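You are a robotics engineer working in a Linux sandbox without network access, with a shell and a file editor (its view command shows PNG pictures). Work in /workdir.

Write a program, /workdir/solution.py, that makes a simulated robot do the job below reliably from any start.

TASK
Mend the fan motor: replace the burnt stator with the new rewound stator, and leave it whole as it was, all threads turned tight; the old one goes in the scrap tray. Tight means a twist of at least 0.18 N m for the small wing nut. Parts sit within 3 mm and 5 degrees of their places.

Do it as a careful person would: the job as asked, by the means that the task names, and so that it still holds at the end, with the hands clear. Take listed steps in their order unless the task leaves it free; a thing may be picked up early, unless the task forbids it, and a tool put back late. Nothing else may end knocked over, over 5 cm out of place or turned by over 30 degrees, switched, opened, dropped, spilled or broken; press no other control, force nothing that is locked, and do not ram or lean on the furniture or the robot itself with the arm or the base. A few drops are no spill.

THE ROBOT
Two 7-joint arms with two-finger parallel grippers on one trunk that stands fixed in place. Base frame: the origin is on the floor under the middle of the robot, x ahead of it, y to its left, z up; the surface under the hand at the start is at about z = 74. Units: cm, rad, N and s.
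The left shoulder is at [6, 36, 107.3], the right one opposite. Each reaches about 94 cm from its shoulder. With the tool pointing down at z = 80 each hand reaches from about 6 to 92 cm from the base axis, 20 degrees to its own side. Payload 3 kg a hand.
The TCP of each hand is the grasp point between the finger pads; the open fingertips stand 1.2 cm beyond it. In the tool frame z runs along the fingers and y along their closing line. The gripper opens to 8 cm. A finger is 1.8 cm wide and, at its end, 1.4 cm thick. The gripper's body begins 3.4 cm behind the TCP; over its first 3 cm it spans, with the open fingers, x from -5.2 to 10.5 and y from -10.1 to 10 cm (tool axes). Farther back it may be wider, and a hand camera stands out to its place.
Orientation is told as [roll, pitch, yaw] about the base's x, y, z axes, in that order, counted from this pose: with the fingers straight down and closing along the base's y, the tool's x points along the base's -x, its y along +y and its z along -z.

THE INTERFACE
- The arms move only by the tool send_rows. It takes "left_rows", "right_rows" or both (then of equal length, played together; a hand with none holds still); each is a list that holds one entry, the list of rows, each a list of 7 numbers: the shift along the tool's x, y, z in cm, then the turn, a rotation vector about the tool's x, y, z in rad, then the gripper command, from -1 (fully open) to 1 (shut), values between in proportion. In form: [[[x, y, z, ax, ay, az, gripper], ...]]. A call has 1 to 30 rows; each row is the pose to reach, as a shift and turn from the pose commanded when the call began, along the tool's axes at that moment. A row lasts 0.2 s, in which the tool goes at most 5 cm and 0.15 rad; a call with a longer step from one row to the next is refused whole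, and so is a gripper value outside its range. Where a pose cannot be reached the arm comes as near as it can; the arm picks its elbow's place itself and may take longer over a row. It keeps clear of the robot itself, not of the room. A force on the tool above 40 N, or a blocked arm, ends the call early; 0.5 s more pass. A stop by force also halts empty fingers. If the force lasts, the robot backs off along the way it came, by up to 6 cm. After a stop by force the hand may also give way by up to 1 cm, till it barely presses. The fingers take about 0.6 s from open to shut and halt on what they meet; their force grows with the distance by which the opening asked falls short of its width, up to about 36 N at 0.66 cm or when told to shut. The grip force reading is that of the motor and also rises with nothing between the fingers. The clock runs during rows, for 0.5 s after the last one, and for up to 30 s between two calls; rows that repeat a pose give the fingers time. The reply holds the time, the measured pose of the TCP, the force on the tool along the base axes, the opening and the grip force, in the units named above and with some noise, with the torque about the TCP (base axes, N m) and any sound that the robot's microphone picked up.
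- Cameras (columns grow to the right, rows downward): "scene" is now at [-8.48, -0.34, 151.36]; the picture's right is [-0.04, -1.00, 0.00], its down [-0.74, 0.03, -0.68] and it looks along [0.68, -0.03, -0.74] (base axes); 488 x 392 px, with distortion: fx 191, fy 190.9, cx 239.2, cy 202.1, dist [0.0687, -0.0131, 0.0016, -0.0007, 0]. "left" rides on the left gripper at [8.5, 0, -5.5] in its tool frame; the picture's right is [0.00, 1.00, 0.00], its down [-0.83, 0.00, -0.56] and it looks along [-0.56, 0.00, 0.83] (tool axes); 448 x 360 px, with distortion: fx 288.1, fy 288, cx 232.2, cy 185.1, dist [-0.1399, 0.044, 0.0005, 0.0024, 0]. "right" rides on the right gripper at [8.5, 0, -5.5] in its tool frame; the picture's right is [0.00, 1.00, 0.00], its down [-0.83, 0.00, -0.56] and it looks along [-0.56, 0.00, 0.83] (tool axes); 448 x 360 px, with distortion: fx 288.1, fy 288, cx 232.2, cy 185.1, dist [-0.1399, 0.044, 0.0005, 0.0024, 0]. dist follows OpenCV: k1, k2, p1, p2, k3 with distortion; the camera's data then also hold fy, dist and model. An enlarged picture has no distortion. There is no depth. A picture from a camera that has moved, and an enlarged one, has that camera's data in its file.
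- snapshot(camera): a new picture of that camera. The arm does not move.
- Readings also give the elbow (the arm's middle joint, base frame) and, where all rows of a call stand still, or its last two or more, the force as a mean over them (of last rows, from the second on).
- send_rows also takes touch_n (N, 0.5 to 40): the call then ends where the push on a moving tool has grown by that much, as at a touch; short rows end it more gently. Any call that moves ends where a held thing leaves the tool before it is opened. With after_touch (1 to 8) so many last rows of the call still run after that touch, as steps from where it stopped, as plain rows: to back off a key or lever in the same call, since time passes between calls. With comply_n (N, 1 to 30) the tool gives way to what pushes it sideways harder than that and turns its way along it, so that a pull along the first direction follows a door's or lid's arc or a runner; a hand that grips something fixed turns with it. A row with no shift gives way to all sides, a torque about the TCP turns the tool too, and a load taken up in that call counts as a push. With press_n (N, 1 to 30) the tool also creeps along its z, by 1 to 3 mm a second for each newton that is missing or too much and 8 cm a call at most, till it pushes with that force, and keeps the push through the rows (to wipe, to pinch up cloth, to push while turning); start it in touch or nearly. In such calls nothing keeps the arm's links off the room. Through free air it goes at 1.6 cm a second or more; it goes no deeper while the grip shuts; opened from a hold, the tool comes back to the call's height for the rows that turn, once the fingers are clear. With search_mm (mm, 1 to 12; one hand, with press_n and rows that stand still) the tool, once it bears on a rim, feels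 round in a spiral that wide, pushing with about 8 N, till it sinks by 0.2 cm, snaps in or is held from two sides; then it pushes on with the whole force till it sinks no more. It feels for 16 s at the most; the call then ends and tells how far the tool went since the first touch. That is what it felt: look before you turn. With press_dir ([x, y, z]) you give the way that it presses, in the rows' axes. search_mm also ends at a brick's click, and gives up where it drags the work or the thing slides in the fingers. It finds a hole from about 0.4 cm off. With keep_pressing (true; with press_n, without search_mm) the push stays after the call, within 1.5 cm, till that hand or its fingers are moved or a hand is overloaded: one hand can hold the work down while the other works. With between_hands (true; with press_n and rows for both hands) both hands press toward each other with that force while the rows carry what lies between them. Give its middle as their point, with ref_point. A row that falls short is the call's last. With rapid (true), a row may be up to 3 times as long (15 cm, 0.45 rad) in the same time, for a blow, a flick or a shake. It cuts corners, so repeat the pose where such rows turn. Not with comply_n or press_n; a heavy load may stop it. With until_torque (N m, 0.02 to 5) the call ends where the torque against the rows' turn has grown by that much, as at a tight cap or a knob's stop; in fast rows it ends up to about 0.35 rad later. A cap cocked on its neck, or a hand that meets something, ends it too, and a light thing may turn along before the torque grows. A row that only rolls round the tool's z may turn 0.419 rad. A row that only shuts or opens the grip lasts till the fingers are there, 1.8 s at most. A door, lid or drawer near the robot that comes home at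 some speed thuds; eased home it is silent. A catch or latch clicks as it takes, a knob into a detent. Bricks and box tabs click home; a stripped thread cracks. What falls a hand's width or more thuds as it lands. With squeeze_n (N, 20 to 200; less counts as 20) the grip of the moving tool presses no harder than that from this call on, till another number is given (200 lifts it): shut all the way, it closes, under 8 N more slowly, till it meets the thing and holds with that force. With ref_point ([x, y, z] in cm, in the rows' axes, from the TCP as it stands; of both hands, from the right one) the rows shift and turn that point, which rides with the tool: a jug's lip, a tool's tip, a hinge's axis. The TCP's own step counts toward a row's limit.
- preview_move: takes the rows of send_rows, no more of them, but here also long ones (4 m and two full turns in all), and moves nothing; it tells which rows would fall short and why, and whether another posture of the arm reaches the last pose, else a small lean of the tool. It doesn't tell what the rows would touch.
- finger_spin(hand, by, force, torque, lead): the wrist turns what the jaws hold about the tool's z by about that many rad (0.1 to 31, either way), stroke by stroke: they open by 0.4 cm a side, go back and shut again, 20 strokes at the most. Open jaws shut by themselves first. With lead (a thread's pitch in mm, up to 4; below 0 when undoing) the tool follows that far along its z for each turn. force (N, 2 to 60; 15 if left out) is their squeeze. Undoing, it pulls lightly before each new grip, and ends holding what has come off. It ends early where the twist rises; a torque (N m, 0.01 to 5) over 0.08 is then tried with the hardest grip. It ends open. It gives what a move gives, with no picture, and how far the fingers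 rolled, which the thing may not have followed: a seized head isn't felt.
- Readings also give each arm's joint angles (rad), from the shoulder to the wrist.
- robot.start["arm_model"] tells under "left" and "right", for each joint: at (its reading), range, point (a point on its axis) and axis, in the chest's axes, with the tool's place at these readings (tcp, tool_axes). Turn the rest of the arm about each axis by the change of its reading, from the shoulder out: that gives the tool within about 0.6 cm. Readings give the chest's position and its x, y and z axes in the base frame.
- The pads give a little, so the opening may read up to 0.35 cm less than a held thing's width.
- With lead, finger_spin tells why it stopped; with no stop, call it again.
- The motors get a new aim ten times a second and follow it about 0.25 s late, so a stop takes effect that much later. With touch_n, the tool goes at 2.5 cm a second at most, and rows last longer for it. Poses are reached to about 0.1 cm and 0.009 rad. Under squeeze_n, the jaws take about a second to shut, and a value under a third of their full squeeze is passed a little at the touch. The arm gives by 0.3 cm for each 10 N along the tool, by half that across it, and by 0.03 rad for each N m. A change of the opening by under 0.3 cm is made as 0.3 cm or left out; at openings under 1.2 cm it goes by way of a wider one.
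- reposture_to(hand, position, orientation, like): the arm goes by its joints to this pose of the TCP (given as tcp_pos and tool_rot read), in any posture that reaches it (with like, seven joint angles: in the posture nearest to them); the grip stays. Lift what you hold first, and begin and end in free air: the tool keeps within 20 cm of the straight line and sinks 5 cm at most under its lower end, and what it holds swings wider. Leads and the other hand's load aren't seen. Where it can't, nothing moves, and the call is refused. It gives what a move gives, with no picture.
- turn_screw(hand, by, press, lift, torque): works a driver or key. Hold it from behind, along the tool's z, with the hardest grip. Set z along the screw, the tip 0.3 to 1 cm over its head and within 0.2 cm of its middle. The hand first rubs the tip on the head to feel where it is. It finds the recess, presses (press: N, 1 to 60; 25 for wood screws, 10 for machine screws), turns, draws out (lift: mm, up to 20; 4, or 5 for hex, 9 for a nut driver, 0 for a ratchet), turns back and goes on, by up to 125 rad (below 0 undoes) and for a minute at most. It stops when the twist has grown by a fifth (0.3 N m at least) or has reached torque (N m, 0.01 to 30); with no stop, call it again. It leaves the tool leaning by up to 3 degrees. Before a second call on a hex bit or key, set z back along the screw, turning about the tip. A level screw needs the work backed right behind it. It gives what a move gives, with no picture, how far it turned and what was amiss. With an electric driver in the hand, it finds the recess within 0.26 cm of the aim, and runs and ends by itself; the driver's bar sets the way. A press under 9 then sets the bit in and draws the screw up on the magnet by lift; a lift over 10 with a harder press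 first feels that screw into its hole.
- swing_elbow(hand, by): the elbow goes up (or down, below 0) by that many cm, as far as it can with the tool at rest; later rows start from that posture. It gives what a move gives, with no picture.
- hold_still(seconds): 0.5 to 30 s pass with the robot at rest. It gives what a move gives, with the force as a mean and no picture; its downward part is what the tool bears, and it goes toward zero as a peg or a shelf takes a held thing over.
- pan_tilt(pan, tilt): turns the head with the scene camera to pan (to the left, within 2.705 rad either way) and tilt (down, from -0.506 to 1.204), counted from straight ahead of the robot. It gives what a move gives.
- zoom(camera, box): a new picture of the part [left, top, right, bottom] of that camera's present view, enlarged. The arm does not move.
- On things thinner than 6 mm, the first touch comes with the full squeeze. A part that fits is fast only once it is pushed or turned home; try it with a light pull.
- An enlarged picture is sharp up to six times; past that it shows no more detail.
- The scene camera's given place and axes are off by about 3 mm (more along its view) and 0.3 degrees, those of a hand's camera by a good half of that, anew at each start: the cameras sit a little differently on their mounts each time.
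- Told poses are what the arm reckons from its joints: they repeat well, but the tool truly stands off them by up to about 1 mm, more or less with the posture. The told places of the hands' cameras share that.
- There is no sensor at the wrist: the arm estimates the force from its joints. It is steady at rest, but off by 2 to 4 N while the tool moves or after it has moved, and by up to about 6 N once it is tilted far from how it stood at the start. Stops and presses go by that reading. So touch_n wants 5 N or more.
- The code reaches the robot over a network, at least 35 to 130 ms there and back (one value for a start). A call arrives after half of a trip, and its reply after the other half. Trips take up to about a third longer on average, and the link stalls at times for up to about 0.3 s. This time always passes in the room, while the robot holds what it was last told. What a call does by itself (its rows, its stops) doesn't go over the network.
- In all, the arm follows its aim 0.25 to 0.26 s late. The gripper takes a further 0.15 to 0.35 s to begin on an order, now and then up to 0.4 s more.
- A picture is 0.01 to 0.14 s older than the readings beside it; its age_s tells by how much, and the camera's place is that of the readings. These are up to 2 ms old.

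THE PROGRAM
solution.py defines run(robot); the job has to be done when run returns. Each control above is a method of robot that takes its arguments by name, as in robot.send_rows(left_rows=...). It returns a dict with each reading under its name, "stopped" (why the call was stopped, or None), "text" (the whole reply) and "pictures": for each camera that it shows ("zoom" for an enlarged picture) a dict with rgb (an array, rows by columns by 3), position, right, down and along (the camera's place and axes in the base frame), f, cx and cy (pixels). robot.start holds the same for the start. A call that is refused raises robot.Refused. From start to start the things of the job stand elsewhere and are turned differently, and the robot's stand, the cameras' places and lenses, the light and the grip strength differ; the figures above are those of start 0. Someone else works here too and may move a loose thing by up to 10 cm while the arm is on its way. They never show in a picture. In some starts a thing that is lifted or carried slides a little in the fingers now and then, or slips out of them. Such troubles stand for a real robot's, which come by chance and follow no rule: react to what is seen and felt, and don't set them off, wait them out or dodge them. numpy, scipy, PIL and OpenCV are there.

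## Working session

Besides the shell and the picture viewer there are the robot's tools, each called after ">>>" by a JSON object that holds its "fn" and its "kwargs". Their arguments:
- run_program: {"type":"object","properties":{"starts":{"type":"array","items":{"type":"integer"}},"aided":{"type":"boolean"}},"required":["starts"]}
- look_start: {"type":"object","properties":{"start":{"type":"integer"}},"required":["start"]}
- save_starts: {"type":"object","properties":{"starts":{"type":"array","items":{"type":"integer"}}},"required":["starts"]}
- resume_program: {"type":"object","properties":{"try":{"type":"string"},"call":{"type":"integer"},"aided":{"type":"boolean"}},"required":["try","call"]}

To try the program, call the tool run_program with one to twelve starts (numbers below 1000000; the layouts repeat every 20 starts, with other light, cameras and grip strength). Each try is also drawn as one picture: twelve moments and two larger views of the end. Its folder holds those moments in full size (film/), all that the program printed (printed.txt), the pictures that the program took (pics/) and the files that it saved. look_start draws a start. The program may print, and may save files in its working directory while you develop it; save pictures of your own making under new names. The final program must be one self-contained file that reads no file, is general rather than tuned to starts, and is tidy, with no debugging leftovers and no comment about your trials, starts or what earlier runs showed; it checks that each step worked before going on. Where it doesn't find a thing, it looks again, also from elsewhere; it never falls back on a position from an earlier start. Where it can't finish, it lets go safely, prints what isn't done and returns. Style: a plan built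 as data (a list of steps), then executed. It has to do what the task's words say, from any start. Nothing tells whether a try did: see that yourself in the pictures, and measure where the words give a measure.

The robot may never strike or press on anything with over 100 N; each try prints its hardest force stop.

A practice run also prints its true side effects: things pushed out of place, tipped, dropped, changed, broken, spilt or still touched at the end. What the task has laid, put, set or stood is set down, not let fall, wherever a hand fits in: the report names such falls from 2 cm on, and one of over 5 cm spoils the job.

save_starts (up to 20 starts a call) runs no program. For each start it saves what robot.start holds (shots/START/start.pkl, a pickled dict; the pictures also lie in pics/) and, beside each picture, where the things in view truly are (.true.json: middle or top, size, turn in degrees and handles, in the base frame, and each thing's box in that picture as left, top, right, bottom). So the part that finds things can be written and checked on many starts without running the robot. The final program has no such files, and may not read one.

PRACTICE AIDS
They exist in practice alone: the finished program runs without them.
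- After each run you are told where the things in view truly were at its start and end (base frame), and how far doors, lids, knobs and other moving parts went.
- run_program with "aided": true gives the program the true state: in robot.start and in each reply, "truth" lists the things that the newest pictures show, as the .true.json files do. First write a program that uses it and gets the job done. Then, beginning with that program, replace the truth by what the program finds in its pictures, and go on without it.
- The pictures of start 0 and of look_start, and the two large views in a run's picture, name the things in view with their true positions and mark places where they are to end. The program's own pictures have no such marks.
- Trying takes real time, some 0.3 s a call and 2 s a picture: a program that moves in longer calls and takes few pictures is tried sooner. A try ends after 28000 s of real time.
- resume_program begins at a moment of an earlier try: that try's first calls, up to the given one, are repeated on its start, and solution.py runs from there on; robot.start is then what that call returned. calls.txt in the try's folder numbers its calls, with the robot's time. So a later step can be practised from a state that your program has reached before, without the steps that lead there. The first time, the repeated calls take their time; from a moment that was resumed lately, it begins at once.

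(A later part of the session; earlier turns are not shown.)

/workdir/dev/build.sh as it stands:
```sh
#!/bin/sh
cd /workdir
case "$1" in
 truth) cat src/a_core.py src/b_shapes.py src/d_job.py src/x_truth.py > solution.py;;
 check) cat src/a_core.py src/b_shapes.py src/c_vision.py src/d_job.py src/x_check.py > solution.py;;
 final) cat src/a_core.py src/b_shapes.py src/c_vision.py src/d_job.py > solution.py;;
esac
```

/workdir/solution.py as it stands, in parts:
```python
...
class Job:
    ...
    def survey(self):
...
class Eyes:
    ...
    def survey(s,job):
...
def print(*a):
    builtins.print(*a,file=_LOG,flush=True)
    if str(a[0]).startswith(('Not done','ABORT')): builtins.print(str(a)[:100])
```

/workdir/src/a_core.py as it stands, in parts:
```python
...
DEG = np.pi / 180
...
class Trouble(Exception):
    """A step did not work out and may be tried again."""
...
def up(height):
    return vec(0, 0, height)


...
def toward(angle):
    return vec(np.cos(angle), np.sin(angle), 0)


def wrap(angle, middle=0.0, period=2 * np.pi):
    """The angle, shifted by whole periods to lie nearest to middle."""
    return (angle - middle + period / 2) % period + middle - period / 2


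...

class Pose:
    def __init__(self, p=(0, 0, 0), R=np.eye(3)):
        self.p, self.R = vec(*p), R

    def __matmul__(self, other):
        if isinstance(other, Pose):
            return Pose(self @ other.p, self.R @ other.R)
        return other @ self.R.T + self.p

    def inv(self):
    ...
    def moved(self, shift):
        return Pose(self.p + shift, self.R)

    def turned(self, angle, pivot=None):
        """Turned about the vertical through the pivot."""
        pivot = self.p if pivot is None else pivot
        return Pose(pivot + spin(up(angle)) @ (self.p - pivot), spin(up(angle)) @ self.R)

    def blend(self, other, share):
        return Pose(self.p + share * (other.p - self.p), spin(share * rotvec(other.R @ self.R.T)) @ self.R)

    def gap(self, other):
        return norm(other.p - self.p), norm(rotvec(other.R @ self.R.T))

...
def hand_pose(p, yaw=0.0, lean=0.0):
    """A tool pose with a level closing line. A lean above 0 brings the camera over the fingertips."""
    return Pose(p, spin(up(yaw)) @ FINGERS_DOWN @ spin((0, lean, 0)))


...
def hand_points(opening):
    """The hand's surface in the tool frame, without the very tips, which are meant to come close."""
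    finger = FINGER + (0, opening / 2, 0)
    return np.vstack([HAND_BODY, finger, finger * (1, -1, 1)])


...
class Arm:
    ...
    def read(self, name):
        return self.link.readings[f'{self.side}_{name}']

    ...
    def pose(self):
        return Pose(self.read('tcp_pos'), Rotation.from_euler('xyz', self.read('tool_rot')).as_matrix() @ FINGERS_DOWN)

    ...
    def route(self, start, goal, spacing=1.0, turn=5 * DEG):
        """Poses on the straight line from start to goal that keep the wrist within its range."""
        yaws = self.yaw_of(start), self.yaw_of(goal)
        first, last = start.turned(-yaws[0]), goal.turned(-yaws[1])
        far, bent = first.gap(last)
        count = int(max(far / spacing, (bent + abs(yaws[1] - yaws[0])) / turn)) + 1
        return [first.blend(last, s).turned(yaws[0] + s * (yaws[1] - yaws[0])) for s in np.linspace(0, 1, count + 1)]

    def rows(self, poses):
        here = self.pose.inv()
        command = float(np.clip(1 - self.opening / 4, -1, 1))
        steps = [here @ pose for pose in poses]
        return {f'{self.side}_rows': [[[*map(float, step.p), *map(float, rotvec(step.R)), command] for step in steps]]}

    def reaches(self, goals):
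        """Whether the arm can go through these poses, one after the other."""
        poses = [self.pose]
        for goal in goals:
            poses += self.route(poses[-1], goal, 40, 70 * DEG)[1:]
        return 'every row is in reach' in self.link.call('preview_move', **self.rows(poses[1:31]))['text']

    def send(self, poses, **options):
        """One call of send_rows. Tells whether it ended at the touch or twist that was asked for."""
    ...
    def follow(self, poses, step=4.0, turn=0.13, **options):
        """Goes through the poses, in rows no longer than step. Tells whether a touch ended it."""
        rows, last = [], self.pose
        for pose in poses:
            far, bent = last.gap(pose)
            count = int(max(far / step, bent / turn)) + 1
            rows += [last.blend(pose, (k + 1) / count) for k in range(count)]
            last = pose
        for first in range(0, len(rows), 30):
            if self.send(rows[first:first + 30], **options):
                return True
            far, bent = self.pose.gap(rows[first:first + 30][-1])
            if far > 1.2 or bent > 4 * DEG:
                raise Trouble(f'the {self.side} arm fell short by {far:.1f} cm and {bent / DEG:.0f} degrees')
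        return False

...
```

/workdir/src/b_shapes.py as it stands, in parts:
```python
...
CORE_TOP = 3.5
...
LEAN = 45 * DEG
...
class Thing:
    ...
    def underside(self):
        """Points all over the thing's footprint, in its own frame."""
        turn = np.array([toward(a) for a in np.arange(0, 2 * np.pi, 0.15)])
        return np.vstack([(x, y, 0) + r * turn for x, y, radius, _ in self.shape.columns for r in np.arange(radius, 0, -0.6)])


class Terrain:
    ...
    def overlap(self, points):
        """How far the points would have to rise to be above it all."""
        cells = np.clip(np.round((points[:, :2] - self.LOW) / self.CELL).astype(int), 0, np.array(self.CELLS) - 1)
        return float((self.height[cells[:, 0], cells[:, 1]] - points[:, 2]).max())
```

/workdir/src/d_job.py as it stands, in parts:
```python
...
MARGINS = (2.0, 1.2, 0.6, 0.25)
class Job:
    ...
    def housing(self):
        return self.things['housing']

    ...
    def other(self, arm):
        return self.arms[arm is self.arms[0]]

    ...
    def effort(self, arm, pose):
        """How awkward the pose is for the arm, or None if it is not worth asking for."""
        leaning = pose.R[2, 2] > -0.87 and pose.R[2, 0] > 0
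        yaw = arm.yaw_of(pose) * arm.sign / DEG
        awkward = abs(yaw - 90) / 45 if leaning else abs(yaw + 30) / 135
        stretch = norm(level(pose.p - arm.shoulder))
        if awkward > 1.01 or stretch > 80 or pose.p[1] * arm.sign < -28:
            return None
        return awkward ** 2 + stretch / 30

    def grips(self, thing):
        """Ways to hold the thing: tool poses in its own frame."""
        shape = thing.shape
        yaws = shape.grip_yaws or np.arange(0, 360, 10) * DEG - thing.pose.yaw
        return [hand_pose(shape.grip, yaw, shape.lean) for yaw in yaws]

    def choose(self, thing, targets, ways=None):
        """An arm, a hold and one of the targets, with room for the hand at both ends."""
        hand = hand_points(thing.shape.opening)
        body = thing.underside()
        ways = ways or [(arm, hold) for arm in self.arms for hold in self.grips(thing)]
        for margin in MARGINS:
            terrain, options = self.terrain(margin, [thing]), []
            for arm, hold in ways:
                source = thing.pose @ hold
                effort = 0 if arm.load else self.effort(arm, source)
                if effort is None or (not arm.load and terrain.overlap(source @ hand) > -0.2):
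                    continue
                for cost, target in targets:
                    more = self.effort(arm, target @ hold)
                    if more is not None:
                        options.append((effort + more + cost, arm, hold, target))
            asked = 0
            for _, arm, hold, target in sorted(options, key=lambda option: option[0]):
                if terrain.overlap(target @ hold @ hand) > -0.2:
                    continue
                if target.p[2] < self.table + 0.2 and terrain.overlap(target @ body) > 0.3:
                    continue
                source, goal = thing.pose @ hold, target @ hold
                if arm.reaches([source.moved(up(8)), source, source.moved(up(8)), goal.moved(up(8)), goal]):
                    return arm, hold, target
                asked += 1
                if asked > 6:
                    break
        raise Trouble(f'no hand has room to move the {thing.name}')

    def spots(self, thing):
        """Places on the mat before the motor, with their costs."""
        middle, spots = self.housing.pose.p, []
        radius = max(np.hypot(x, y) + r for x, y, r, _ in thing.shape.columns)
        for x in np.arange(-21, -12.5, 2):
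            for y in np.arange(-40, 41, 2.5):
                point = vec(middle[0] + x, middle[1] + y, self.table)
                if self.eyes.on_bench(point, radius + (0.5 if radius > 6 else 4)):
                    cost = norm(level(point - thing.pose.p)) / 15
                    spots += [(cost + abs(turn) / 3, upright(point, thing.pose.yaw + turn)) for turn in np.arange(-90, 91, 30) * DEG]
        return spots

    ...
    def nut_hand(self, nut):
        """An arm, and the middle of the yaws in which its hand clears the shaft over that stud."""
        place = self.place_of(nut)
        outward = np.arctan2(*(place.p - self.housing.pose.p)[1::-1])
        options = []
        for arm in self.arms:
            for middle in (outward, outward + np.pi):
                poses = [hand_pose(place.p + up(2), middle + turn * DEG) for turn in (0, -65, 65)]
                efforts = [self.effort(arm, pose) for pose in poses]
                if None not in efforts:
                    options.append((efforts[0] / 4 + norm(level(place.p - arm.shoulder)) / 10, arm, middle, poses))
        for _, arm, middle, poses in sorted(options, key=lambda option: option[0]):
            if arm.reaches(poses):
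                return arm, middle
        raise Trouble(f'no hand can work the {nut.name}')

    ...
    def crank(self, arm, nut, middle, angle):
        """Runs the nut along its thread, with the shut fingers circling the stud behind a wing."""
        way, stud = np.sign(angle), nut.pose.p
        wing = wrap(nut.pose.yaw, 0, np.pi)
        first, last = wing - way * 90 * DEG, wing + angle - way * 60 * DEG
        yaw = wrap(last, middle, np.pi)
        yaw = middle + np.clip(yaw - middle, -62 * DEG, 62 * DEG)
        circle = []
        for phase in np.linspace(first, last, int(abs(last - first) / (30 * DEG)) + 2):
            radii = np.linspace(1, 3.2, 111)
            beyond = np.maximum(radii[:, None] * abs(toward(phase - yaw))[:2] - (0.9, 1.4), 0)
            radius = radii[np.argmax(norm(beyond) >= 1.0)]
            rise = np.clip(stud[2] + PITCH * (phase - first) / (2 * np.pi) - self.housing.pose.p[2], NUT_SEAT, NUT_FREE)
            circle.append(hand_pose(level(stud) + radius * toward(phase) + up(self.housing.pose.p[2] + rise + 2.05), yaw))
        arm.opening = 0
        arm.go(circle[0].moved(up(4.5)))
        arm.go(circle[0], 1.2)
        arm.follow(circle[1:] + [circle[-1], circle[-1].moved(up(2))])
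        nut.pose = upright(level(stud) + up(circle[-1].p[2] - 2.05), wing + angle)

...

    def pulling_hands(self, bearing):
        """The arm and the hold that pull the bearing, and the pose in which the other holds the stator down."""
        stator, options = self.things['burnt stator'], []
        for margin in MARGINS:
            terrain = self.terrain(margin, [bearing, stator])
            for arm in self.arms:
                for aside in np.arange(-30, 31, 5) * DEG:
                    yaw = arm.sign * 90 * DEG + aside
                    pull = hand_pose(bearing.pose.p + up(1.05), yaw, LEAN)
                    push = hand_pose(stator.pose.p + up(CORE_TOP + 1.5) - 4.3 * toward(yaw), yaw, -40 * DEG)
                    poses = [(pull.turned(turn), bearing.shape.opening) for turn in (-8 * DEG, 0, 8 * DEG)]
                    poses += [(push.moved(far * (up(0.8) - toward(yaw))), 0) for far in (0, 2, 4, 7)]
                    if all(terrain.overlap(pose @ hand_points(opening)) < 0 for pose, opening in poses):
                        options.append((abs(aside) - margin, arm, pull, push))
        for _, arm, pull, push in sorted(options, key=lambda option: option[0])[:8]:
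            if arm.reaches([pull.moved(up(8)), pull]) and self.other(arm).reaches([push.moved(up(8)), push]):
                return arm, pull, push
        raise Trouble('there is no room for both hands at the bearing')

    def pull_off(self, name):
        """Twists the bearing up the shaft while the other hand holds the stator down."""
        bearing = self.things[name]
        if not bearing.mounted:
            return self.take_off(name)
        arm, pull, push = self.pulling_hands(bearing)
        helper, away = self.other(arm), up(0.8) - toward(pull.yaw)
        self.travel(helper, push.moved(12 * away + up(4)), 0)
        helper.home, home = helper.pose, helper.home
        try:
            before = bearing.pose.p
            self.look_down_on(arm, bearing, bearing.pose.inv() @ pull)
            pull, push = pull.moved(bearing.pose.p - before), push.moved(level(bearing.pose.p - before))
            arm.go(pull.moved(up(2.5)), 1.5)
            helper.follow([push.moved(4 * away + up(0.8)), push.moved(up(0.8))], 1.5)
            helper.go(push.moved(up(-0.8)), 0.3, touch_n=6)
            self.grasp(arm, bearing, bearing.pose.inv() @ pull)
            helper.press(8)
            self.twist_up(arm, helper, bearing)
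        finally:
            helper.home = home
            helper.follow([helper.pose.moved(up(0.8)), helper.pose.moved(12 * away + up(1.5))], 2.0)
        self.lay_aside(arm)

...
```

```bash
cd /workdir; python3 - <<'E'
import re
s=open('src/d_job.py').read()
a=s.index("    def choose(self"); b=s.index("    def spots(self")
s=s[:a]+'''    def choose(self, thing, targets, ways=None):
        """An arm, a hold and one of the targets, with room for the hand at both ends."""
        hand, body = hand_points(thing.shape.opening), thing.underside() + up(0.6)
        terrains = [self.terrain(margin, [thing]) for margin in MARGINS]

        def crowding(points):
            return next((0.3 * k * k for k, terrain in enumerate(terrains) if terrain.overlap(points) < -0.2), np.inf)

        options, best = [], []
        targets = [(cost + (crowding(target @ body) if target.p[2] < self.table + 0.2 else 0), target) for cost, target in targets]
        for arm, hold in ways or [(arm, hold) for arm in self.arms for hold in self.grips(thing)]:
            start = 0 if arm.load else self.effort(arm, thing.pose @ hold) + crowding(thing.pose @ hold @ hand)
            if start < np.inf:
                options += [(start + cost + self.effort(arm, target @ hold), arm, hold, target) for cost, target in targets]
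        for cost, arm, hold, target in sorted(options, key=first):
            if cost >= (best[-1][0] if len(best) == 40 else np.inf):
                break
            best = sorted(best + [(cost + crowding(target @ hold @ hand), arm, hold, target)], key=first)[:40]
        for cost, arm, hold, target in best[:3] + best[3::4]:
            source, goal = thing.pose @ hold, target @ hold
            if cost < np.inf and arm.reaches([source.moved(up(8)), source, source.moved(up(8)), goal.moved(up(8)), goal]):
                return arm, hold, target
        raise Trouble(f'no hand has room to move the {thing.name}')

'''+s[b:]
s=s.replace('''        """How awkward the pose is for the arm, or None if it is not worth asking for."""''','''        """How awkward the pose is for the arm."""''')
s=s.replace('''pose.p[1] * arm.sign < -28:
            return None''','''pose.p[1] * arm.sign < -28:
            return np.inf''')
s=s.replace("if None not in efforts:","if max(efforts) < np.inf:")
s=s.replace("key=lambda option: option[0]","key=first")
a=s.index("    def pulling_hands(self"); b=s.index("    def pull_off(self")
s=s[:a]+'''    def pulling_hands(self, bearing):
        """The arm and the pose that pull the bearing, and the pose in which the other arm holds the stator down."""
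        stator = self.things['burnt stator']
        terrain = self.terrain(0.6, [bearing, stator, self.housing])
        for arm in self.arms:
            yaw = self.housing.pose.yaw + arm.sign * 90 * DEG
            pull = hand_pose(bearing.pose.p + up(1.05), yaw, LEAN)
            push = hand_pose(stator.pose.p + up(CORE_TOP + 1.5) - 4.25 * toward(yaw), yaw, -40 * DEG)
            room = terrain.overlap(np.vstack([pull @ hand_points(bearing.shape.opening), push @ hand_points(0)])) < 0
            if room and arm.reaches([pull.moved(up(8)), pull]) and self.other(arm).reaches([push.moved(up(8)), push]):
                return arm, pull, push
        raise Trouble('there is no room for both hands at the bearing')

'''+s[b:]
open('src/d_job.py','w').write(s)
s=open('src/a_core.py').read()
s=s.replace('''class Pose:
''','''def first(option):
    return option[0]


class Pose:
''',1)
s=s.replace("first, last = start.turned(-yaws[0]), goal.turned(-yaws[1])\n        far, bent = first.gap(last)","start, goal = start.turned(-yaws[0]), goal.turned(-yaws[1])\n        far, bent = start.gap(goal)").replace("[first.blend(last, s).turned","[start.blend(goal, s).turned")
s=s.replace("""        for first in range(0, len(rows), 30):
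            if self.send(rows[first:first + 30], **options):
                return True
            far, bent = self.pose.gap(rows[first:first + 30][-1])""","""        for batch in (rows[k:k + 30] for k in range(0, len(rows), 30)):
            if self.send(batch, **options):
                return True
            far, bent = self.pose.gap(batch[-1])""")
open('src/a_core.py','w').write(s)
s=open('src/d_job.py').read()
s=s.replace("first, last = wing - way * 90 * DEG, wing + angle - way * 60 * DEG","start, end = wing - way * 90 * DEG, wing + angle - way * 60 * DEG").replace("yaw = wrap(last, middle, np.pi)","yaw = wrap(end, middle, np.pi)").replace("np.linspace(first, last, int(abs(last - first) / (30 * DEG)) + 2)","np.linspace(start, end, int(abs(end - start) / (30 * DEG)) + 2)").replace("(phase - first)","(phase - start)")
open('src/d_job.py','w').write(s)
E
dev/build.sh truth; cd /tmp/fk; time python3 /workdir/dev/fake.py 1; grep -v '^      ' log.txt | grep -v '^   see' | cut -c1-150 | tail -60
```

```text
1 time 708 calls 361
START 1
done: survey
   choose capacitor left yaw -120 -> [-13.   12.5  74. ] yaw -60
   choose capacitor left yaw -120 -> [-13.   12.5  74. ] yaw -60
done: take off capacitor
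   choose third nut right yaw 70 -> [-13. -10.  74.] yaw 70
done: unscrew third nut
   choose first nut left yaw 10 -> [-15.    2.5  74. ] yaw 10
done: unscrew first nut
   choose second nut left yaw -50 -> [-17.  25.  74.] yaw -50
done: unscrew second nut
   choose cover right yaw -90 -> [-13.  -22.5  74. ] yaw -90
   choose cover right yaw -90 -> [-13.  -22.5  74. ] yaw -90
done: take off cover
   choose thrust ring left yaw 90 -> [-15.  30.  74.] yaw 90
   choose thrust ring left yaw 90 -> [-15.  30.  74.] yaw 90
done: take off thrust ring
   choose bearing left yaw 90 -> [-17.   37.5  74. ] yaw 90
done: pull off bearing
   choose burnt stator right yaw 30 -> [  5.  -32.   74.4] yaw 30
   choose burnt stator right yaw 30 -> [  5.  -32.   74.4] yaw 30
done: scrap burnt stator
   choose rewound stator left yaw -30 -> [ 0.  0. 77.] yaw -31
   choose rewound stator left yaw -30 -> [ 0.  0. 77.] yaw -31
done: fit rewound stator
   choose bearing left yaw 90 -> [ 0.   0.  81.2] yaw 90
   choose bearing left yaw 90 -> [ 0.   0.  81.2] yaw 90
done: push on bearing
   choose thrust ring left yaw 90 -> [ 0.   0.  82.3] yaw 90
   choose thrust ring left yaw 90 -> [ 0.   0.  82.3] yaw 90
done: fit thrust ring
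   choose cover right yaw -90 -> [ 0.   0.  79.2] yaw -90
   choose cover right yaw -90 -> [ 0.   0.  79.2] yaw -90
done: fit cover
   choose second nut left yaw -50 -> [-4.   6.9 83.1] yaw -115
done: screw on second nut
   choose first nut left yaw 10 -> [ 8.   0.  83.1] yaw -55
done: screw on first nut
   choose third nut right yaw 70 -> [-4.  -6.9 83.1] yaw 5
done: screw on third nut
   choose capacitor left yaw -60 -> [ 0.   0.  84.2] yaw -120
   choose capacitor left yaw -60 -> [ 0.   0.  84.2] yaw -120
done: fit capacitor
done: clear hands
real	0m4.660s
user	0m4.409s
sys	0m0.123s
```

```bash
cd /tmp/fk; time python3 /workdir/dev/fake.py $(seq 0 19); grep -v '^      ' log.txt | grep -v '^   see' | grep -v '^   choose' | grep -v '^done' | cut -c1-150 | tail -60; grep -E 'START|choose (cover|bearing|capacitor)' log.txt | uniq | cut -c1-80 | awk '/START/{printf "\n%s ",$2;next} {if($0!~/ 0\. +0\. /) printf "| %s %s %s %s %s %s ",$2,$3,$5,$7,$8,$9}'
```

```text
0 time 712 calls 361
1 time 708 calls 361
2 time 718 calls 361
3 time 718 calls 364
4 time 723 calls 361
5 time 715 calls 362
6 time 715 calls 361
7 time 721 calls 359
8 time 708 calls 362
9 time 716 calls 362
10 time 714 calls 360
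11 time 714 calls 362
12 time 720 calls 361
13 time 710 calls 360
14 time 714 calls 363
15 time 719 calls 362
16 time 702 calls 360
17 time 718 calls 363
18 time 714 calls 364
19 time 701 calls 360
   MOVED 0.0 clip-on capacitor [np.float64(52.64), np.float64(-1.489563694509231), np.float64(86.8)] -> [np.float64(57.64), np.float64(-6.489563694509
   MOVED 0.0 rewound stator [np.float64(53.5), np.float64(9.22476908521996e-16), np.float64(82.85)] -> [np.float64(66.6), np.float64(11.9), np.float64
   MOVED 0.0 stator rest block [np.float64(46.8), np.float64(28.0), np.float64(75.3)] -> [np.float64(63.5), np.float64(25.0), np.float64(75.3)] 0
   MOVED 0.0 scrap tray [np.float64(58.5), np.float64(-32.0), np.float64(75.5)] -> [np.float64(63.5), np.float64(-37.0), np.float64(75.5)] 0
   MOVED 0.0 motor leaflet [np.float64(82.7), np.float64(-1.5000000000000002), np.float64(87.3)] -> [np.float64(84.5), np.float64(-5.0), np.float64(87
START 15
   MOVED 0.0 motor housing [np.float64(58.5), np.float64(-5.0), np.float64(80.0)] -> [np.float64(58.5), np.float64(0.0), np.float64(80.0)] 0
   MOVED 0.0 burnt stator [np.float64(63.5), np.float64(-37.0), np.float64(79.85)] -> [np.float64(58.5), np.float64(0.0), np.float64(82.85)] 0
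   MOVED 0.0 upper bearing [np.float64(58.50000000000001), np.float64(-4.999999999999989), np.float64(81.75)] -> [np.float64(58.5), np.float64(0.0), n
   MOVED 0.0 thrust ring [np.float64(58.50000000000001), np.float64(-4.999999999999987), np.float64(82.64999999999999)] -> [np.float64(58.5), np.float
   MOVED 0.0 top cover [np.float64(59.43000000000001), np.float64(-5.000000000000006), np.float64(81.7)] -> [np.float64(59.43), np.float64(0.0), np.fl
   MOVED 0.0 clip-on capacitor [np.float64(57.64000000000001), np.float64(-6.489563694509235), np.float64(86.8)] -> [np.float64(57.64), np.float64(-1.
   MOVED 0.0 rewound stator [np.float64(58.50000000000001), np.float64(-5.000000000000001), np.float64(82.85)] -> [np.float64(49.9), np.float64(18.6),
   MOVED 0.0 stator rest block [np.float64(63.5), np.float64(25.0), np.float64(75.3)] -> [np.float64(63.5), np.float64(30.0), np.float64(75.3)] 0
   MOVED 0.0 scrap tray [np.float64(63.5), np.float64(-37.0), np.float64(75.5)] -> [np.float64(63.5), np.float64(-32.0), np.float64(75.5)] 0
   MOVED 0.0 motor leaflet [np.float64(84.5), np.float64(-5.0), np.float64(87.3)] -> [np.float64(84.5), np.float64(0.0), np.float64(87.3)] 0
START 16
   MOVED 0.0 motor housing [np.float64(58.5), np.float64(0.0), np.float64(80.0)] -> [np.float64(43.5), np.float64(5.0), np.float64(80.0)] 0
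   MOVED 0.0 burnt stator [np.float64(63.5), np.float64(-32.0), np.float64(79.85)] -> [np.float64(43.5), np.float64(5.0), np.float64(82.85)] 0
   MOVED 0.0 upper bearing [np.float64(58.50000000000001), np.float64(-2.5725583981631473e-14), np.float64(81.75)] -> [np.float64(43.5), np.float64(5.
   MOVED 0.0 thrust ring [np.float64(58.5), np.float64(-1.0643911990317522e-14), np.float64(82.64999999999999)] -> [np.float64(43.5), np.float64(5.0),
   MOVED 0.0 top cover [np.float64(59.43), np.float64(-6.051904197045114e-15), np.float64(81.7)] -> [np.float64(44.43), np.float64(5.0), np.float64(81
   MOVED 0.0 clip-on capacitor [np.float64(57.64000000000001), np.float64(-1.4895636945092399), np.float64(86.8)] -> [np.float64(42.64), np.float64(3.
   MOVED 0.0 rewound stator [np.float64(58.5), np.float64(-1.526795716372942e-15), np.float64(82.85)] -> [np.float64(57.5), np.float64(21.5), np.float
   MOVED 0.0 stator rest block [np.float64(63.5), np.float64(30.0), np.float64(75.3)] -> [np.float64(48.5), np.float64(35.0), np.float64(75.3)] 0
   MOVED 0.0 scrap tray [np.float64(63.5), np.float64(-32.0), np.float64(75.5)] -> [np.float64(48.5), np.float64(-27.0), np.float64(75.5)] 0
   MOVED 0.0 motor leaflet [np.float64(84.5), np.float64(0.0), np.float64(87.3)] -> [np.float64(75.6), np.float64(11.5), np.float64(87.3)] 0
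START 17
   MOVED 0.0 motor housing [np.float64(43.5), np.float64(5.0), np.float64(80.0)] -> [np.float64(53.5), np.float64(-5.0), np.float64(80.0)] 0
   MOVED 0.0 burnt stator [np.float64(48.5), np.float64(-27.0), np.float64(79.85)] -> [np.float64(53.5), np.float64(-5.0), np.float64(82.85)] 0
   MOVED 0.0 upper bearing [np.float64(43.50000000000001), np.float64(4.999999999999982), np.float64(81.75)] -> [np.float64(53.5), np.float64(-5.0), n
   MOVED 0.0 thrust ring [np.float64(43.5), np.float64(5.000000000000006), np.float64(82.64999999999999)] -> [np.float64(53.5), np.float64(-5.0), np.f
   MOVED 0.0 top cover [np.float64(44.43), np.float64(5.000000000000007), np.float64(81.7)] -> [np.float64(54.43), np.float64(-5.0), np.float64(81.7)]
   MOVED 0.0 clip-on capacitor [np.float64(42.64), np.float64(3.5104363054907655), np.float64(86.8)] -> [np.float64(52.64), np.float64(-6.489563694509
   MOVED 0.0 rewound stator [np.float64(43.5), np.float64(4.999999999999999), np.float64(82.85)] -> [np.float64(44.5), np.float64(16.0), np.float64(79
   MOVED 0.0 stator rest block [np.float64(48.5), np.float64(35.0), np.float64(75.3)] -> [np.float64(58.5), np.float64(25.0), np.float64(75.3)] 0
   MOVED 0.0 scrap tray [np.float64(48.5), np.float64(-27.0), np.float64(75.5)] -> [np.float64(58.5), np.float64(-37.0), np.float64(75.5)] 0
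   MOVED 0.0 motor leaflet [np.float64(75.6), np.float64(11.5), np.float64(87.3)] -> [np.float64(83.4), np.float64(-6.5), np.float64(87.3)] 0
START 18
   MOVED 0.0 motor housing [np.float64(53.5), np.float64(-5.0), np.float64(80.0)] -> [np.float64(53.5), np.float64(-10.0), np.float64(80.0)] 0
   MOVED 0.0 burnt stator [np.float64(58.5), np.float64(-37.0), np.float64(79.85)] -> [np.float64(53.5), np.float64(-10.0), np.float64(82.85)] 0
   MOVED 0.0 upper bearing [np.float64(53.5), np.float64(-4.999999999999996), np.float64(81.75)] -> [np.float64(53.5), np.float64(-10.0), np.float64(8
   MOVED 0.0 thrust ring [np.float64(53.5), np.float64(-4.999999999999999), np.float64(82.64999999999999)] -> [np.float64(53.5), np.float64(-10.0), np
   MOVED 0.0 top cover [np.float64(54.43), np.float64(-4.999999999999998), np.float64(81.7)] -> [np.float64(54.43), np.float64(-10.0), np.float64(81.7
   MOVED 0.0 clip-on capacitor [np.float64(52.64000000000001), np.float64(-6.489563694509236), np.float64(86.8)] -> [np.float64(52.64), np.float64(-11
   MOVED 0.0 rewound stator [np.float64(53.5), np.float64(-5.0), np.float64(82.85)] -> [np.float64(64.9), np.float64(7.2), np.float64(79.85)] 0
   MOVED 0.0 stator rest block [np.float64(58.5), np.float64(25.0), np.float64(75.3)] -> [np.float64(58.5), np.float64(20.0), np.float64(75.3)] 0
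   MOVED 0.0 scrap tray [np.float64(58.5), np.float64(-37.0), np.float64(75.5)] -> [np.float64(58.5), np.float64(-42.0), np.float64(75.5)] 0
   MOVED 0.0 motor leaflet [np.float64(83.4), np.float64(-6.5), np.float64(87.3)] -> [np.float64(85.1), np.float64(-13.4), np.float64(87.3)] 0
START 19
   MOVED 0.0 motor housing [np.float64(53.5), np.float64(-10.0), np.float64(80.0)] -> [np.float64(43.5), np.float64(0.0), np.float64(80.0)] 0
   MOVED 0.0 burnt stator [np.float64(58.5), np.float64(-42.0), np.float64(79.85)] -> [np.float64(43.5), np.float64(0.0), np.float64(82.85)] 0
   MOVED 0.0 upper bearing [np.float64(53.5), np.float64(-9.999999999999973), np.float64(81.75)] -> [np.float64(43.5), np.float64(0.0), np.float64(81.
   MOVED 0.0 thrust ring [np.float64(53.49999999999999), np.float64(-10.0), np.float64(82.64999999999999)] -> [np.float64(43.5), np.float64(0.0), np.f
   MOVED 0.0 top cover [np.float64(54.43), np.float64(-10.0), np.float64(81.7)] -> [np.float64(44.43), np.float64(0.0), np.float64(81.7)] 0
   MOVED 0.0 clip-on capacitor [np.float64(52.64000000000001), np.float64(-11.489563694509235), np.float64(86.8)] -> [np.float64(42.64), np.float64(-1
   MOVED 0.0 rewound stator [np.float64(53.5), np.float64(-10.0), np.float64(82.85)] -> [np.float64(44.2), np.float64(16.5), np.float64(79.85)] 0
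   MOVED 0.0 stator rest block [np.float64(58.5), np.float64(20.0), np.float64(75.3)] -> [np.float64(48.5), np.float64(30.0), np.float64(75.3)] 0
   MOVED 0.0 scrap tray [np.float64(58.5), np.float64(-42.0), np.float64(75.5)] -> [np.float64(48.5), np.float64(-32.0), np.float64(75.5)] 0
   MOVED 0.0 motor leaflet [np.float64(85.1), np.float64(-13.4), np.float64(87.3)] -> [np.float64(74.4), np.float64(6.6), np.float64(87.3)] 0

0 | capacitor left -120 [-13. 15. 74.] | cover right -90 [-13. -22.5 74. | bearing left 90 [-17. 32.5 74. 
1 | capacitor left -120 [-13. 12.5 74. | cover right -90 [-13. -22.5 74. | bearing left 90 [-17. 37.5 74. 
2 | capacitor left -120 [-13. 15. 74.] | cover right -90 [-13. -20. 74.] | bearing left 90 [-13. 37.5 74. 
3 | capacitor left -120 [-13. 15. 74.] | cover right -90 [-13. -22.5 74. | bearing left 90 [-17. 27.5 74. 
4 | capacitor left -120 [-13. 15. 74.] | cover right -90 [-13. -20. 74.] | bearing left 90 [-13. 30. 74.] 
5 | capacitor left -120 [-13. 15. 74.] | cover right -90 [-13. -22.5 74. | bearing left 90 [-17. 32.5 74. 
6 | capacitor left -120 [-13. 12.5 74. | cover right -90 [-13. -20. 74.] | bearing left 90 [-17. 35. 74.] 
7 | capacitor left -120 [-13. -10. 74.] | cover left 90 [-13. 35. 74.] | bearing left 90 [-17. -2.5 74. 
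8 | capacitor left -120 [-13. 15. 74.] | cover left 90 [-13. 32.5 74. | bearing left 90 [-13. -25. 74.] 
9 | capacitor left -120 [-13. 15. 74.] | cover right -90 [-13. -22.5 74. | bearing left 90 [-13. 32.5 74. 
10 | capacitor left -120 [-13. 15. 74.] | cover left 90 [-13. 32.5 74. | bearing left 90 [-17. -27.5 74. 
11 | capacitor left -120 [-13. 15. 74.] | cover right -90 [-13. -20. 74.] | bearing left 90 [-13. 30. 74.] 
12 | capacitor left -120 [-13. -10. 74.] | cover left 90 [-13. 30. 74.] | bearing left 90 [-15. 40. 74.] 
13 | capacitor left -120 [-13. 15. 74.] | cover right -90 [-13. -20. 74.] | bearing left 90 [-17. 35. 74.] 
14 | capacitor left -120 [-13. 15. 74.] | cover right -90 [-13. -22.5 74. | bearing left 90 [-17. 32.5 74. 
15 | capacitor left -120 [-13. -10. 74.] | cover left 90 [-13. 35. 74.] | bearing left 90 [-17. 0. 74.] 
16 | capacitor left -120 [-13. 15. 74.] | cover left 90 [-13. 32.5 74. | bearing left 90 [-13. -25. 74.] 
17 | capacitor left -120 [-13. 12.5 74. | cover right -90 [-13. -20. 74.] | bearing left 90 [-17. 30. 74.] 
18 | capacitor left -120 [-13. 15. 74.] | cover right -90 [-13. -20. 74.] | bearing left 90 [-17. 25. 74.] 
19 | capacitor left -120 [-13. 17.5 74. | cover right -90 [-13. -20. 74.] | bearing left 90 [-17. 32.5 74. 
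real	1m24.653s
user	1m22.003s
sys	0m0.723s
```

>>> {"fn": "run_program", "kwargs": {"starts": [1,8,10,14], "aided": true}}

```text
start 1: the program ran to its end; ended at 17 s after 69 calls; force stops 0; side effects: none; picture: runs/023_start1/film.png
truly, at the start (base frame, cm): rewound stator middle [40.8, 31.5, 79.8], turned -179.0 degrees; top cover middle [49.5, 10.0, 81.7], turned -90.0 degrees; clip-on capacitor middle [47.6, 8.5, 86.8], turned -120.0 degrees; small wing nut middle [56.5, 10.0, 83.4], turned -90.0 degrees; small wing nut middle [44.5, 16.9, 83.4], turned -90.0 degrees; small wing nut middle [44.5, 3.1, 83.4], turned -90.0 degrees; burnt stator middle [48.5, 10.0, 82.8], turned -90.0 degrees; scrap top [53.5, -22.0, 74.4], turned -90.0 degrees; scrap tray middle [53.5, -22.0, 75.5], turned -90.0 degrees; motor housing middle [48.5, 10.0, 80.0], turned -90.0 degrees; stator rest block middle [53.5, 40.0, 75.3], turned -90.0 degrees; motor leaflet middle [79.1, 0.7, 87.3], turned -99.0 degrees
truly, at the end (base frame, cm): rewound stator middle [40.8, 31.5, 79.8], turned -179.0 degrees; top cover middle [49.5, 10.0, 81.7], turned -90.0 degrees; clip-on capacitor middle [47.6, 8.5, 86.8], turned -120.0 degrees; small wing nut middle [56.5, 10.0, 83.4], turned -90.0 degrees; small wing nut middle [44.5, 16.9, 83.4], turned -90.0 degrees; small wing nut middle [44.5, 3.1, 83.4], turned -90.0 degrees; burnt stator middle [48.5, 10.0, 82.8], turned -90.0 degrees; scrap top [53.5, -22.0, 74.4], turned -90.0 degrees; motor housing middle [48.5, 10.0, 80.0], turned -90.0 degrees; motor leaflet middle [79.1, 0.7, 87.3], turned -99.0 degrees; stator rest block middle [53.5, 40.0, 75.3], turned -90.0 degrees; scrap tray middle [53.5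, -22.0, 75.5], turned -90.0 degrees
('Not done: take off capacitor; unscrew third nut; unscrew first nut; unscrew second nut; take off c

start 8: the program ran to its end; ended at 18 s after 69 calls; force stops 0; side effects: none; picture: runs/023_start8/film.png
truly, at the start (base frame, cm): rewound stator middle [47.3, 26.4, 79.8], turned 179.0 degrees; top cover middle [44.4, 10.0, 81.7], turned -90.0 degrees; clip-on capacitor middle [42.6, 8.5, 86.8], turned -120.0 degrees; small wing nut middle [51.5, 10.0, 83.4], turned -90.0 degrees; small wing nut middle [39.5, 16.9, 83.4], turned -90.0 degrees; small wing nut middle [39.5, 3.1, 83.4], turned -90.0 degrees; burnt stator middle [43.5, 10.0, 82.8], turned -90.0 degrees; scrap top [48.5, -22.0, 74.4], turned -90.0 degrees; stator rest block middle [48.5, 40.0, 75.3], turned -90.0 degrees; motor housing middle [43.5, 10.0, 80.0], turned -90.0 degrees; motor leaflet middle [68.4, 17.3, 87.3], turned -100.0 degrees; scrap tray middle [48.5, -22.0, 75.5], turned -90.0 degrees
truly, at the end (base frame, cm): rewound stator middle [47.3, 26.4, 79.8], turned 179.0 degrees; top cover middle [44.4, 10.0, 81.7], turned -90.0 degrees; clip-on capacitor middle [42.6, 8.5, 86.8], turned -120.0 degrees; small wing nut middle [51.5, 10.0, 83.4], turned -90.0 degrees; small wing nut middle [39.5, 16.9, 83.4], turned -90.0 degrees; small wing nut middle [39.5, 3.1, 83.4], turned -90.0 degrees; burnt stator middle [43.5, 10.0, 82.8], turned -90.0 degrees; scrap top [48.5, -22.0, 74.4], turned -90.0 degrees; motor housing middle [43.5, 10.0, 80.0], turned -90.0 degrees; motor leaflet middle [68.4, 17.3, 87.3], turned -100.0 degrees; scrap tray middle [48.5, -22.0, 75.5], turned -90.0 degrees; stator rest block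 middle [48.5, 40.0, 75.3], turned -90.0 degrees
('Not done: take off capacitor; unscrew third nut; unscrew first nut; unscrew second nut; take off c

start 10: the program ran to its end; ended at 22 s after 69 calls; force stops 0; side effects: none; picture: runs/023_start10/film.png
truly, at the start (base frame, cm): rewound stator middle [76.2, 29.0, 81.7], turned -108.0 degrees; top cover middle [64.5, 10.0, 81.7], turned -90.0 degrees; clip-on capacitor middle [62.6, 8.5, 86.8], turned -120.0 degrees; small wing nut middle [71.5, 10.0, 83.4], turned -90.0 degrees; small wing nut middle [59.5, 16.9, 83.4], turned -90.0 degrees; small wing nut middle [59.5, 3.1, 83.4], turned -90.0 degrees; burnt stator middle [63.5, 10.0, 82.8], turned -90.0 degrees; scrap top [68.5, -22.0, 74.4], turned -90.0 degrees; scrap tray middle [68.5, -22.0, 75.5], turned -90.0 degrees; stator rest block middle [76.2, 29.0, 75.3], turned -108.0 degrees; motor housing middle [63.5, 10.0, 80.0], turned -90.0 degrees
truly, at the end (base frame, cm): rewound stator middle [76.2, 29.0, 81.7], turned -108.0 degrees; top cover middle [64.5, 10.0, 81.7], turned -90.0 degrees; clip-on capacitor middle [62.6, 8.5, 86.8], turned -120.0 degrees; small wing nut middle [71.5, 10.0, 83.4], turned -90.0 degrees; small wing nut middle [59.5, 16.9, 83.4], turned -90.0 degrees; small wing nut middle [59.5, 3.1, 83.4], turned -90.0 degrees; burnt stator middle [63.5, 10.0, 82.8], turned -90.0 degrees; scrap top [68.5, -22.0, 74.4], turned -90.0 degrees; motor housing middle [63.5, 10.0, 80.0], turned -90.0 degrees; stator rest block middle [76.2, 29.0, 75.3], turned -108.0 degrees; motor leaflet middle [95.8, 16.7, 87.3], turned -95.0 degrees; scrap tray middle [68.5, -22.0, 75.5], turned -90.0 degrees
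('Not done: take off capacitor; unscrew third nut; unscrew first nut; unscrew second nut; take off c

start 14: the program ran to its end; ended at 19 s after 69 calls; force stops 0; side effects: none; picture: runs/023_start14/film.png
truly, at the start (base frame, cm): rewound stator middle [66.6, 11.9, 79.8], turned -105.0 degrees; top cover middle [59.4, -5.0, 81.7], turned -90.0 degrees; clip-on capacitor middle [57.6, -6.5, 86.8], turned -120.0 degrees; small wing nut middle [66.5, -5.0, 83.4], turned -90.0 degrees; small wing nut middle [54.5, 1.9, 83.4], turned -90.0 degrees; small wing nut middle [54.5, -11.9, 83.4], turned -90.0 degrees; burnt stator middle [58.5, -5.0, 82.8], turned -90.0 degrees; scrap top [63.5, -37.0, 74.4], turned -90.0 degrees; motor housing middle [58.5, -5.0, 80.0], turned -90.0 degrees; scrap tray middle [63.5, -37.0, 75.5], turned -90.0 degrees; stator rest block middle [63.5, 25.0, 75.3], turned -90.0 degrees
truly, at the end (base frame, cm): rewound stator middle [66.6, 11.9, 79.8], turned -105.0 degrees; top cover middle [59.4, -5.0, 81.7], turned -90.0 degrees; clip-on capacitor middle [57.6, -6.5, 86.8], turned -120.0 degrees; small wing nut middle [66.5, -5.0, 83.4], turned -90.0 degrees; small wing nut middle [54.5, 1.9, 83.4], turned -90.0 degrees; small wing nut middle [54.5, -11.9, 83.4], turned -90.0 degrees; burnt stator middle [58.5, -5.0, 82.8], turned -90.0 degrees; scrap top [63.5, -37.0, 74.4], turned -90.0 degrees; motor housing middle [58.5, -5.0, 80.0], turned -90.0 degrees; motor leaflet middle [89.4, 3.6, 87.3], turned -93.0 degrees; stator rest block middle [63.5, 25.0, 75.3], turned -90.0 degrees; scrap tray middle [63.5, -37.0, 75.5], turned -90.0 degrees
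('Not done: take off capacitor; unscrew third nut; unscrew first nut; unscrew second nut; take off c
```

```bash
cd /workdir; cat runs/023_start1/log.txt | cut -c1-200 | head; sed -n 1,25p runs/023_start1/calls.txt | cut -c1-250; grep -h -A3 -i 'preview' runs/0*/printed.txt | cut -c1-400 | head -20
```

```text
done: survey
take off capacitor: no hand has room to move the capacitor
take off capacitor: no hand has room to move the capacitor
take off capacitor: no hand has room to move the capacitor
take off capacitor: no hand has room to move the capacitor
Not done: take off capacitor; unscrew third nut; unscrew first nut; unscrew second nut; take off cover; take off thrust ring; pull off bearing; scrap burnt stator; fit rewound stator; push on bearing;
1 0.1 s zoom
2 0.1 s zoom
3 0.2 s zoom
4 0.2 s zoom
5 1.0 s send_rows
6 3.1 s send_rows
7 3.9 s send_rows
8 7.5 s send_rows
9 7.5 s snapshot
10 7.6 s zoom
11 11.2 s send_rows
12 11.2 s zoom
13 11.2 s zoom
14 11.4 s preview_move
15 11.4 s preview_move
16 11.5 s preview_move
17 11.5 s preview_move
18 11.6 s preview_move
19 11.6 s preview_move
20 11.7 s preview_move
21 11.7 s preview_move
22 11.8 s preview_move
23 11.8 s preview_move
24 11.9 s preview_move
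25 11.9 s preview_move
```

```bash
cd /workdir; grep -l -i 'reach' runs/*/printed.txt; grep -h -i 'reach' runs/0*/printed.txt | cut -c1-330 | sort | uniq -c | sort -rn | head -8
cat > /tmp/t.py <<'E'

def run(robot):
    job=Job(robot); job.survey()
    _c=job.link.call
    def call(name,**k):
        r=_c(name,**k)
        if name=='preview_move': print(np.round(list(k.values())[0][0],2).tolist()); print({a:b for a,b in r.items() if a!='text'}); print(r['text'])
        return r
    job.link.call=call
    try: job.choose(job.things['capacitor'],job.spots(job.things['capacitor']))
    except Trouble: pass
E
cat /tmp/t.py >> solution.py
```

```text
runs/015_start10/printed.txt
runs/016_start0/printed.txt
      1 -55 8 86 every row is in reach
      1 -55 6 84 every row is in reach
      1 -55 4.5 82.5 every row is in reach
      1 -45 8 86 every row is in reach
      1 -45 6 84 every row is in reach
      1 -45 4.5 82.5 every row is in reach
      1 -30 8 86 every row is in reach
      1 -30 6 84 every row is in reach
```

>>> {"fn": "run_program", "kwargs": {"starts": [1], "aided": true}}

```text
start 1: the program ran to its end; ended at 12 s after 26 calls; force stops 0; side effects: none; picture: runs/024_start1/film.png
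truly, at the start (base frame, cm): rewound stator middle [40.8, 31.5, 79.8], turned -179.0 degrees; top cover middle [49.5, 10.0, 81.7], turned -90.0 degrees; clip-on capacitor middle [47.6, 8.5, 86.8], turned -120.0 degrees; small wing nut middle [56.5, 10.0, 83.4], turned -90.0 degrees; small wing nut middle [44.5, 16.9, 83.4], turned -90.0 degrees; small wing nut middle [44.5, 3.1, 83.4], turned -90.0 degrees; burnt stator middle [48.5, 10.0, 82.8], turned -90.0 degrees; scrap top [53.5, -22.0, 74.4], turned -90.0 degrees; scrap tray middle [53.5, -22.0, 75.5], turned -90.0 degrees; motor housing middle [48.5, 10.0, 80.0], turned -90.0 degrees; stator rest block middle [53.5, 40.0, 75.3], turned -90.0 degrees; motor leaflet middle [79.1, 0.7, 87.3], turned -99.0 degrees
truly, at the end (base frame, cm): rewound stator middle [40.8, 31.5, 79.8], turned -179.0 degrees; top cover middle [49.5, 10.0, 81.7], turned -90.0 degrees; clip-on capacitor middle [47.6, 8.5, 86.8], turned -120.0 degrees; small wing nut middle [56.5, 10.0, 83.4], turned -90.0 degrees; small wing nut middle [44.5, 16.9, 83.4], turned -90.0 degrees; small wing nut middle [44.5, 3.1, 83.4], turned -90.0 degrees; burnt stator middle [48.5, 10.0, 82.8], turned -90.0 degrees; scrap top [53.5, -22.0, 74.4], turned -90.0 degrees; motor housing middle [48.5, 10.0, 80.0], turned -90.0 degrees; motor leaflet middle [79.1, 0.7, 87.3], turned -99.0 degrees; stator rest block middle [53.5, 40.0, 75.3], turned -90.0 degrees; scrap tray middle [53.5, -22.0, 75.5], turned -90.0 degrees
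```

```bash
cd /workdir; head -8 runs/024_start1/log.txt | cut -c1-1200
```

```text
[[0.4, 0.38, 1.23, -0.58, -0.19, 0.71, -1.0], [0.8, 0.76, 2.46, -1.02, -0.28, 1.53, -1.0], [1.21, 1.13, 3.69, -1.3, -0.17, 2.44, -1.0], [1.61, 1.51, 4.92, 1.01, -0.26, -2.44, -1.0], [-4.05, 1.47, 10.58, 1.01, -0.26, -2.44, -1.0], [1.61, 1.51, 4.92, 1.01, -0.26, -2.44, -1.0], [-14.47, 11.38, 3.35, -1.01, -0.28, 2.44, -1.0], [-20.12, 11.34, 9.01, -1.01, -0.28, 2.44, -1.0]]
{'stopped': None, 'left hand would fall short': 'row 4, 5, 6, 7 (row 4: joint 7 at its end (1 is at the shoulder); short by 0.3 cm and 1.71 rad; another posture of the arm reaches the last pose)', 'truth': [{'name': 'rewound stator', 'centre': [40.8, 31.5, 79.8], 'size': [10.4, 10.4, 11.7], 'yaw': -179.0, 'tilt': 0, 'foot_top_z': [74.0, 85.7]}, {'name': 'top cover', 'centre': [49.5, 10.0, 81.7], 'size': [15.8, 15.9, 5.0], 'yaw': -90.0, 'tilt': 0, 'foot_top_z': [79.2, 84.2]}, {'name': 'clip-on capacitor', 'centre': [47.6, 8.5, 86.8], 'size': [5.8, 3.0, 5.1], 'yaw': -120.0, 'tilt': 2, 'foot_top_z': [84.1, 89.4]}, {'name': 'small wing nut', 'centre': [56.5, 10.0, 83.4], 'size': [3.4, 1.4, 1.8], 'yaw': -90.0, 'tilt': 0, 'foot_top_z': [82.5, 84.3]}, {'name': 'small wing nut', 'centre': [44.5, 16.9, 83.4], 'size': [3.4, 1.4, 1.8], 'yaw': -90.0, 'tilt': 0, 'foot_top_z': [82.5, 84.3]}, {'name': 'small wing nut', 'centre': [44.5, 3.1, 83.4], 'size': [3.4, 1.4, 1.8], 'yaw': -90.0, 'tilt': 0, 'foot_top_z': [82.5, 84.3]}, {'name': 'burnt stator', 'centre': [48.5, 10.0, 82.8], 'size': [10.4, 10.4, 11.7], 'yaw': -90.0, 'tilt': 0, 'foot_top_z': [77.0, 88.7]}, {'name': 'scrap', 'top': [53.5, -22.0
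left hand would fall short: row 4, 5, 6, 7 (row 4: joint 7 at its end (1 is at the shoulder); short by 0.3 cm and 1.71 rad; another posture of the arm reaches the last pose)
[[0.4, 0.38, 1.23, -0.58, -0.19, 0.71, -1.0], [0.8, 0.76, 2.46, -1.02, -0.28, 1.53, -1.0], [1.21, 1.13, 3.69, -1.3, -0.17, 2.44, -1.0], [1.61, 1.51, 4.92, 1.01, -0.26, -2.44, -1.0], [-4.05, 1.47, 10.58, 1.01, -0.26, -2.44, -1.0], [1.61, 1.51, 4.92, 1.01, -0.26, -2.44, -1.0], [1.74, 12.89, 19.56, 1.2, 0.01, -2.9, -1.0], [-3.92, 12.85, 25.21, 1.2, 0.01, -2.9, -1.0]]
{'stopped': None, 'left hand would fall short': 'row 4, 5, 6, 7, 8 (row 4: joint 7 at its end (1 is at the shoulder); short by 0.3 cm and 1.71 rad; another posture of the arm reaches the last pose)', 'truth': [{'name': 'rewound stator', 'centre': [40.8, 31.5, 79.8], 'size': [10.4, 10.4, 11.7], 'yaw': -179.0, 'tilt': 0, 'foot_top_z': [74.0, 85.7]}, {'name': 'top cover', 'centre': [49.5, 10.0, 81.7], 'size': [15.8, 15.9, 5.0], 'yaw': -90.0, 'tilt': 0, 'foot_top_z': [79.2, 84.2]}, {'name': 'clip-on capacitor', 'centre': [47.6, 8.5, 86.8], 'size': [5.8, 3.0, 5.1], 'yaw': -120.0, 'tilt': 2, 'foot_top_z': [84.1, 89.4]}, {'name': 'small wing nut', 'centre': [56.5, 10.0, 83.4], 'size': [3.4, 1.4, 1.8], 'yaw': -90.0, 'tilt': 0, 'foot_top_z': [82.5, 84.3]}, {'name': 'small wing nut', 'centre': [44.5, 16.9, 83.4], 'size': [3.4, 1.4, 1.8], 'yaw': -90.0, 'tilt': 0, 'foot_top_z': [82.5, 84.3]}, {'name': 'small wing nut', 'centre': [44.5, 3.1, 83.4], 'size': [3.4, 1.4, 1.8], 'yaw': -90.0, 'tilt': 0, 'foot_top_z': [82.5, 84.3]}, {'name': 'burnt stator', 'centre': [48.5, 10.0, 82.8], 'size': [10.4, 10.4, 11.7], 'yaw': -90.0, 'tilt': 0, 'foot_top_z': [77.0, 88.7]}, {'name': 'scrap', 'top': [53.5, -2
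left hand would fall short: row 4, 5, 6, 7, 8 (row 4: joint 7 at its end (1 is at the shoulder); short by 0.3 cm and 1.71 rad; another posture of the arm reaches the last pose)
[[0.4, 0.38, 1.23, -0.58, -0.19, 0.71, -1.0], [0.8, 0.76, 2.46, -1.02, -0.28, 1.53, -1.0], [1.21, 1.13, 3.69, -1.3, -0.17, 2.44, -1.0], [1.61, 1.51, 4.92, 1.01, -0.26, -2.44, -1.0], [-4.05, 1.47, 10.58, 1.01, -0.26, -2.44, -1.0], [1.61, 1.51, 4.92, 1.01, -0.26, -2.44, -1.0], [-16.24, 11.39, 1.58, -1.01, -0.28, 2.44, -1.0], [-21.89, 11.35, 7.24, -1.01, -0.28, 2.44, -1.0]]
{'stopped': None, 'left hand would fall short': 'row 4, 5, 6, 7 (row 4: joint 7 at its end (1 is at the shoulder); short by 0.3 cm and 1.71 rad; another posture of the arm reaches the last pose)', 'truth': [{'name': 'rewound stator', 'centre': [40.8, 31.5, 79.8], 'size': [10.4, 10.4, 11.7], 'yaw': -179.0, 'tilt': 0, 'foot_top_z': [74.0, 85.7]}, {'name': 'top cover', 'centre': [49.5, 10.0, 81.7], 'size': [15.8, 15.9, 5.0], 'yaw': -90.0, 'tilt': 0, 'foot_top_z': [79.2, 84.2]}, {'name': 'clip-on capacitor', 'centre': [47.6, 8.5, 86.8], 'size': [5.8, 3.0, 5.1], 'yaw': -120.0, 'tilt': 2, 'foot_top_z': [84.1, 89.4]}, {'name': 'small wing nut', 'centre': [56.5, 10.0, 83.4], 'size': [3.4, 1.4, 1.8], 'yaw': -90.0, 'tilt': 0, 'foot_top_z': [82.5, 84.3]}, {'name': 'small wing nut', 'centre': [44.5, 16.9, 83.4], 'size': [3.4, 1.4, 1.8], 'yaw': -90.0, 'tilt': 0, 'foot_top_z': [82.5, 84.3]}, {'name': 'small wing nut', 'centre': [44.5, 3.1, 83.4], 'size': [3.4, 1.4, 1.8], 'yaw': -90.0, 'tilt': 0, 'foot_top_z': [82.5, 84.3]}, {'name': 'burnt stator', 'centre': [48.5, 10.0, 82.8], 'size': [10.4, 10.4, 11.7], 'yaw': -90.0, 'tilt': 0, 'foot_top_z': [77.0, 88.7]}, {'name': 'scrap', 'top': [53.5, -22.0
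```

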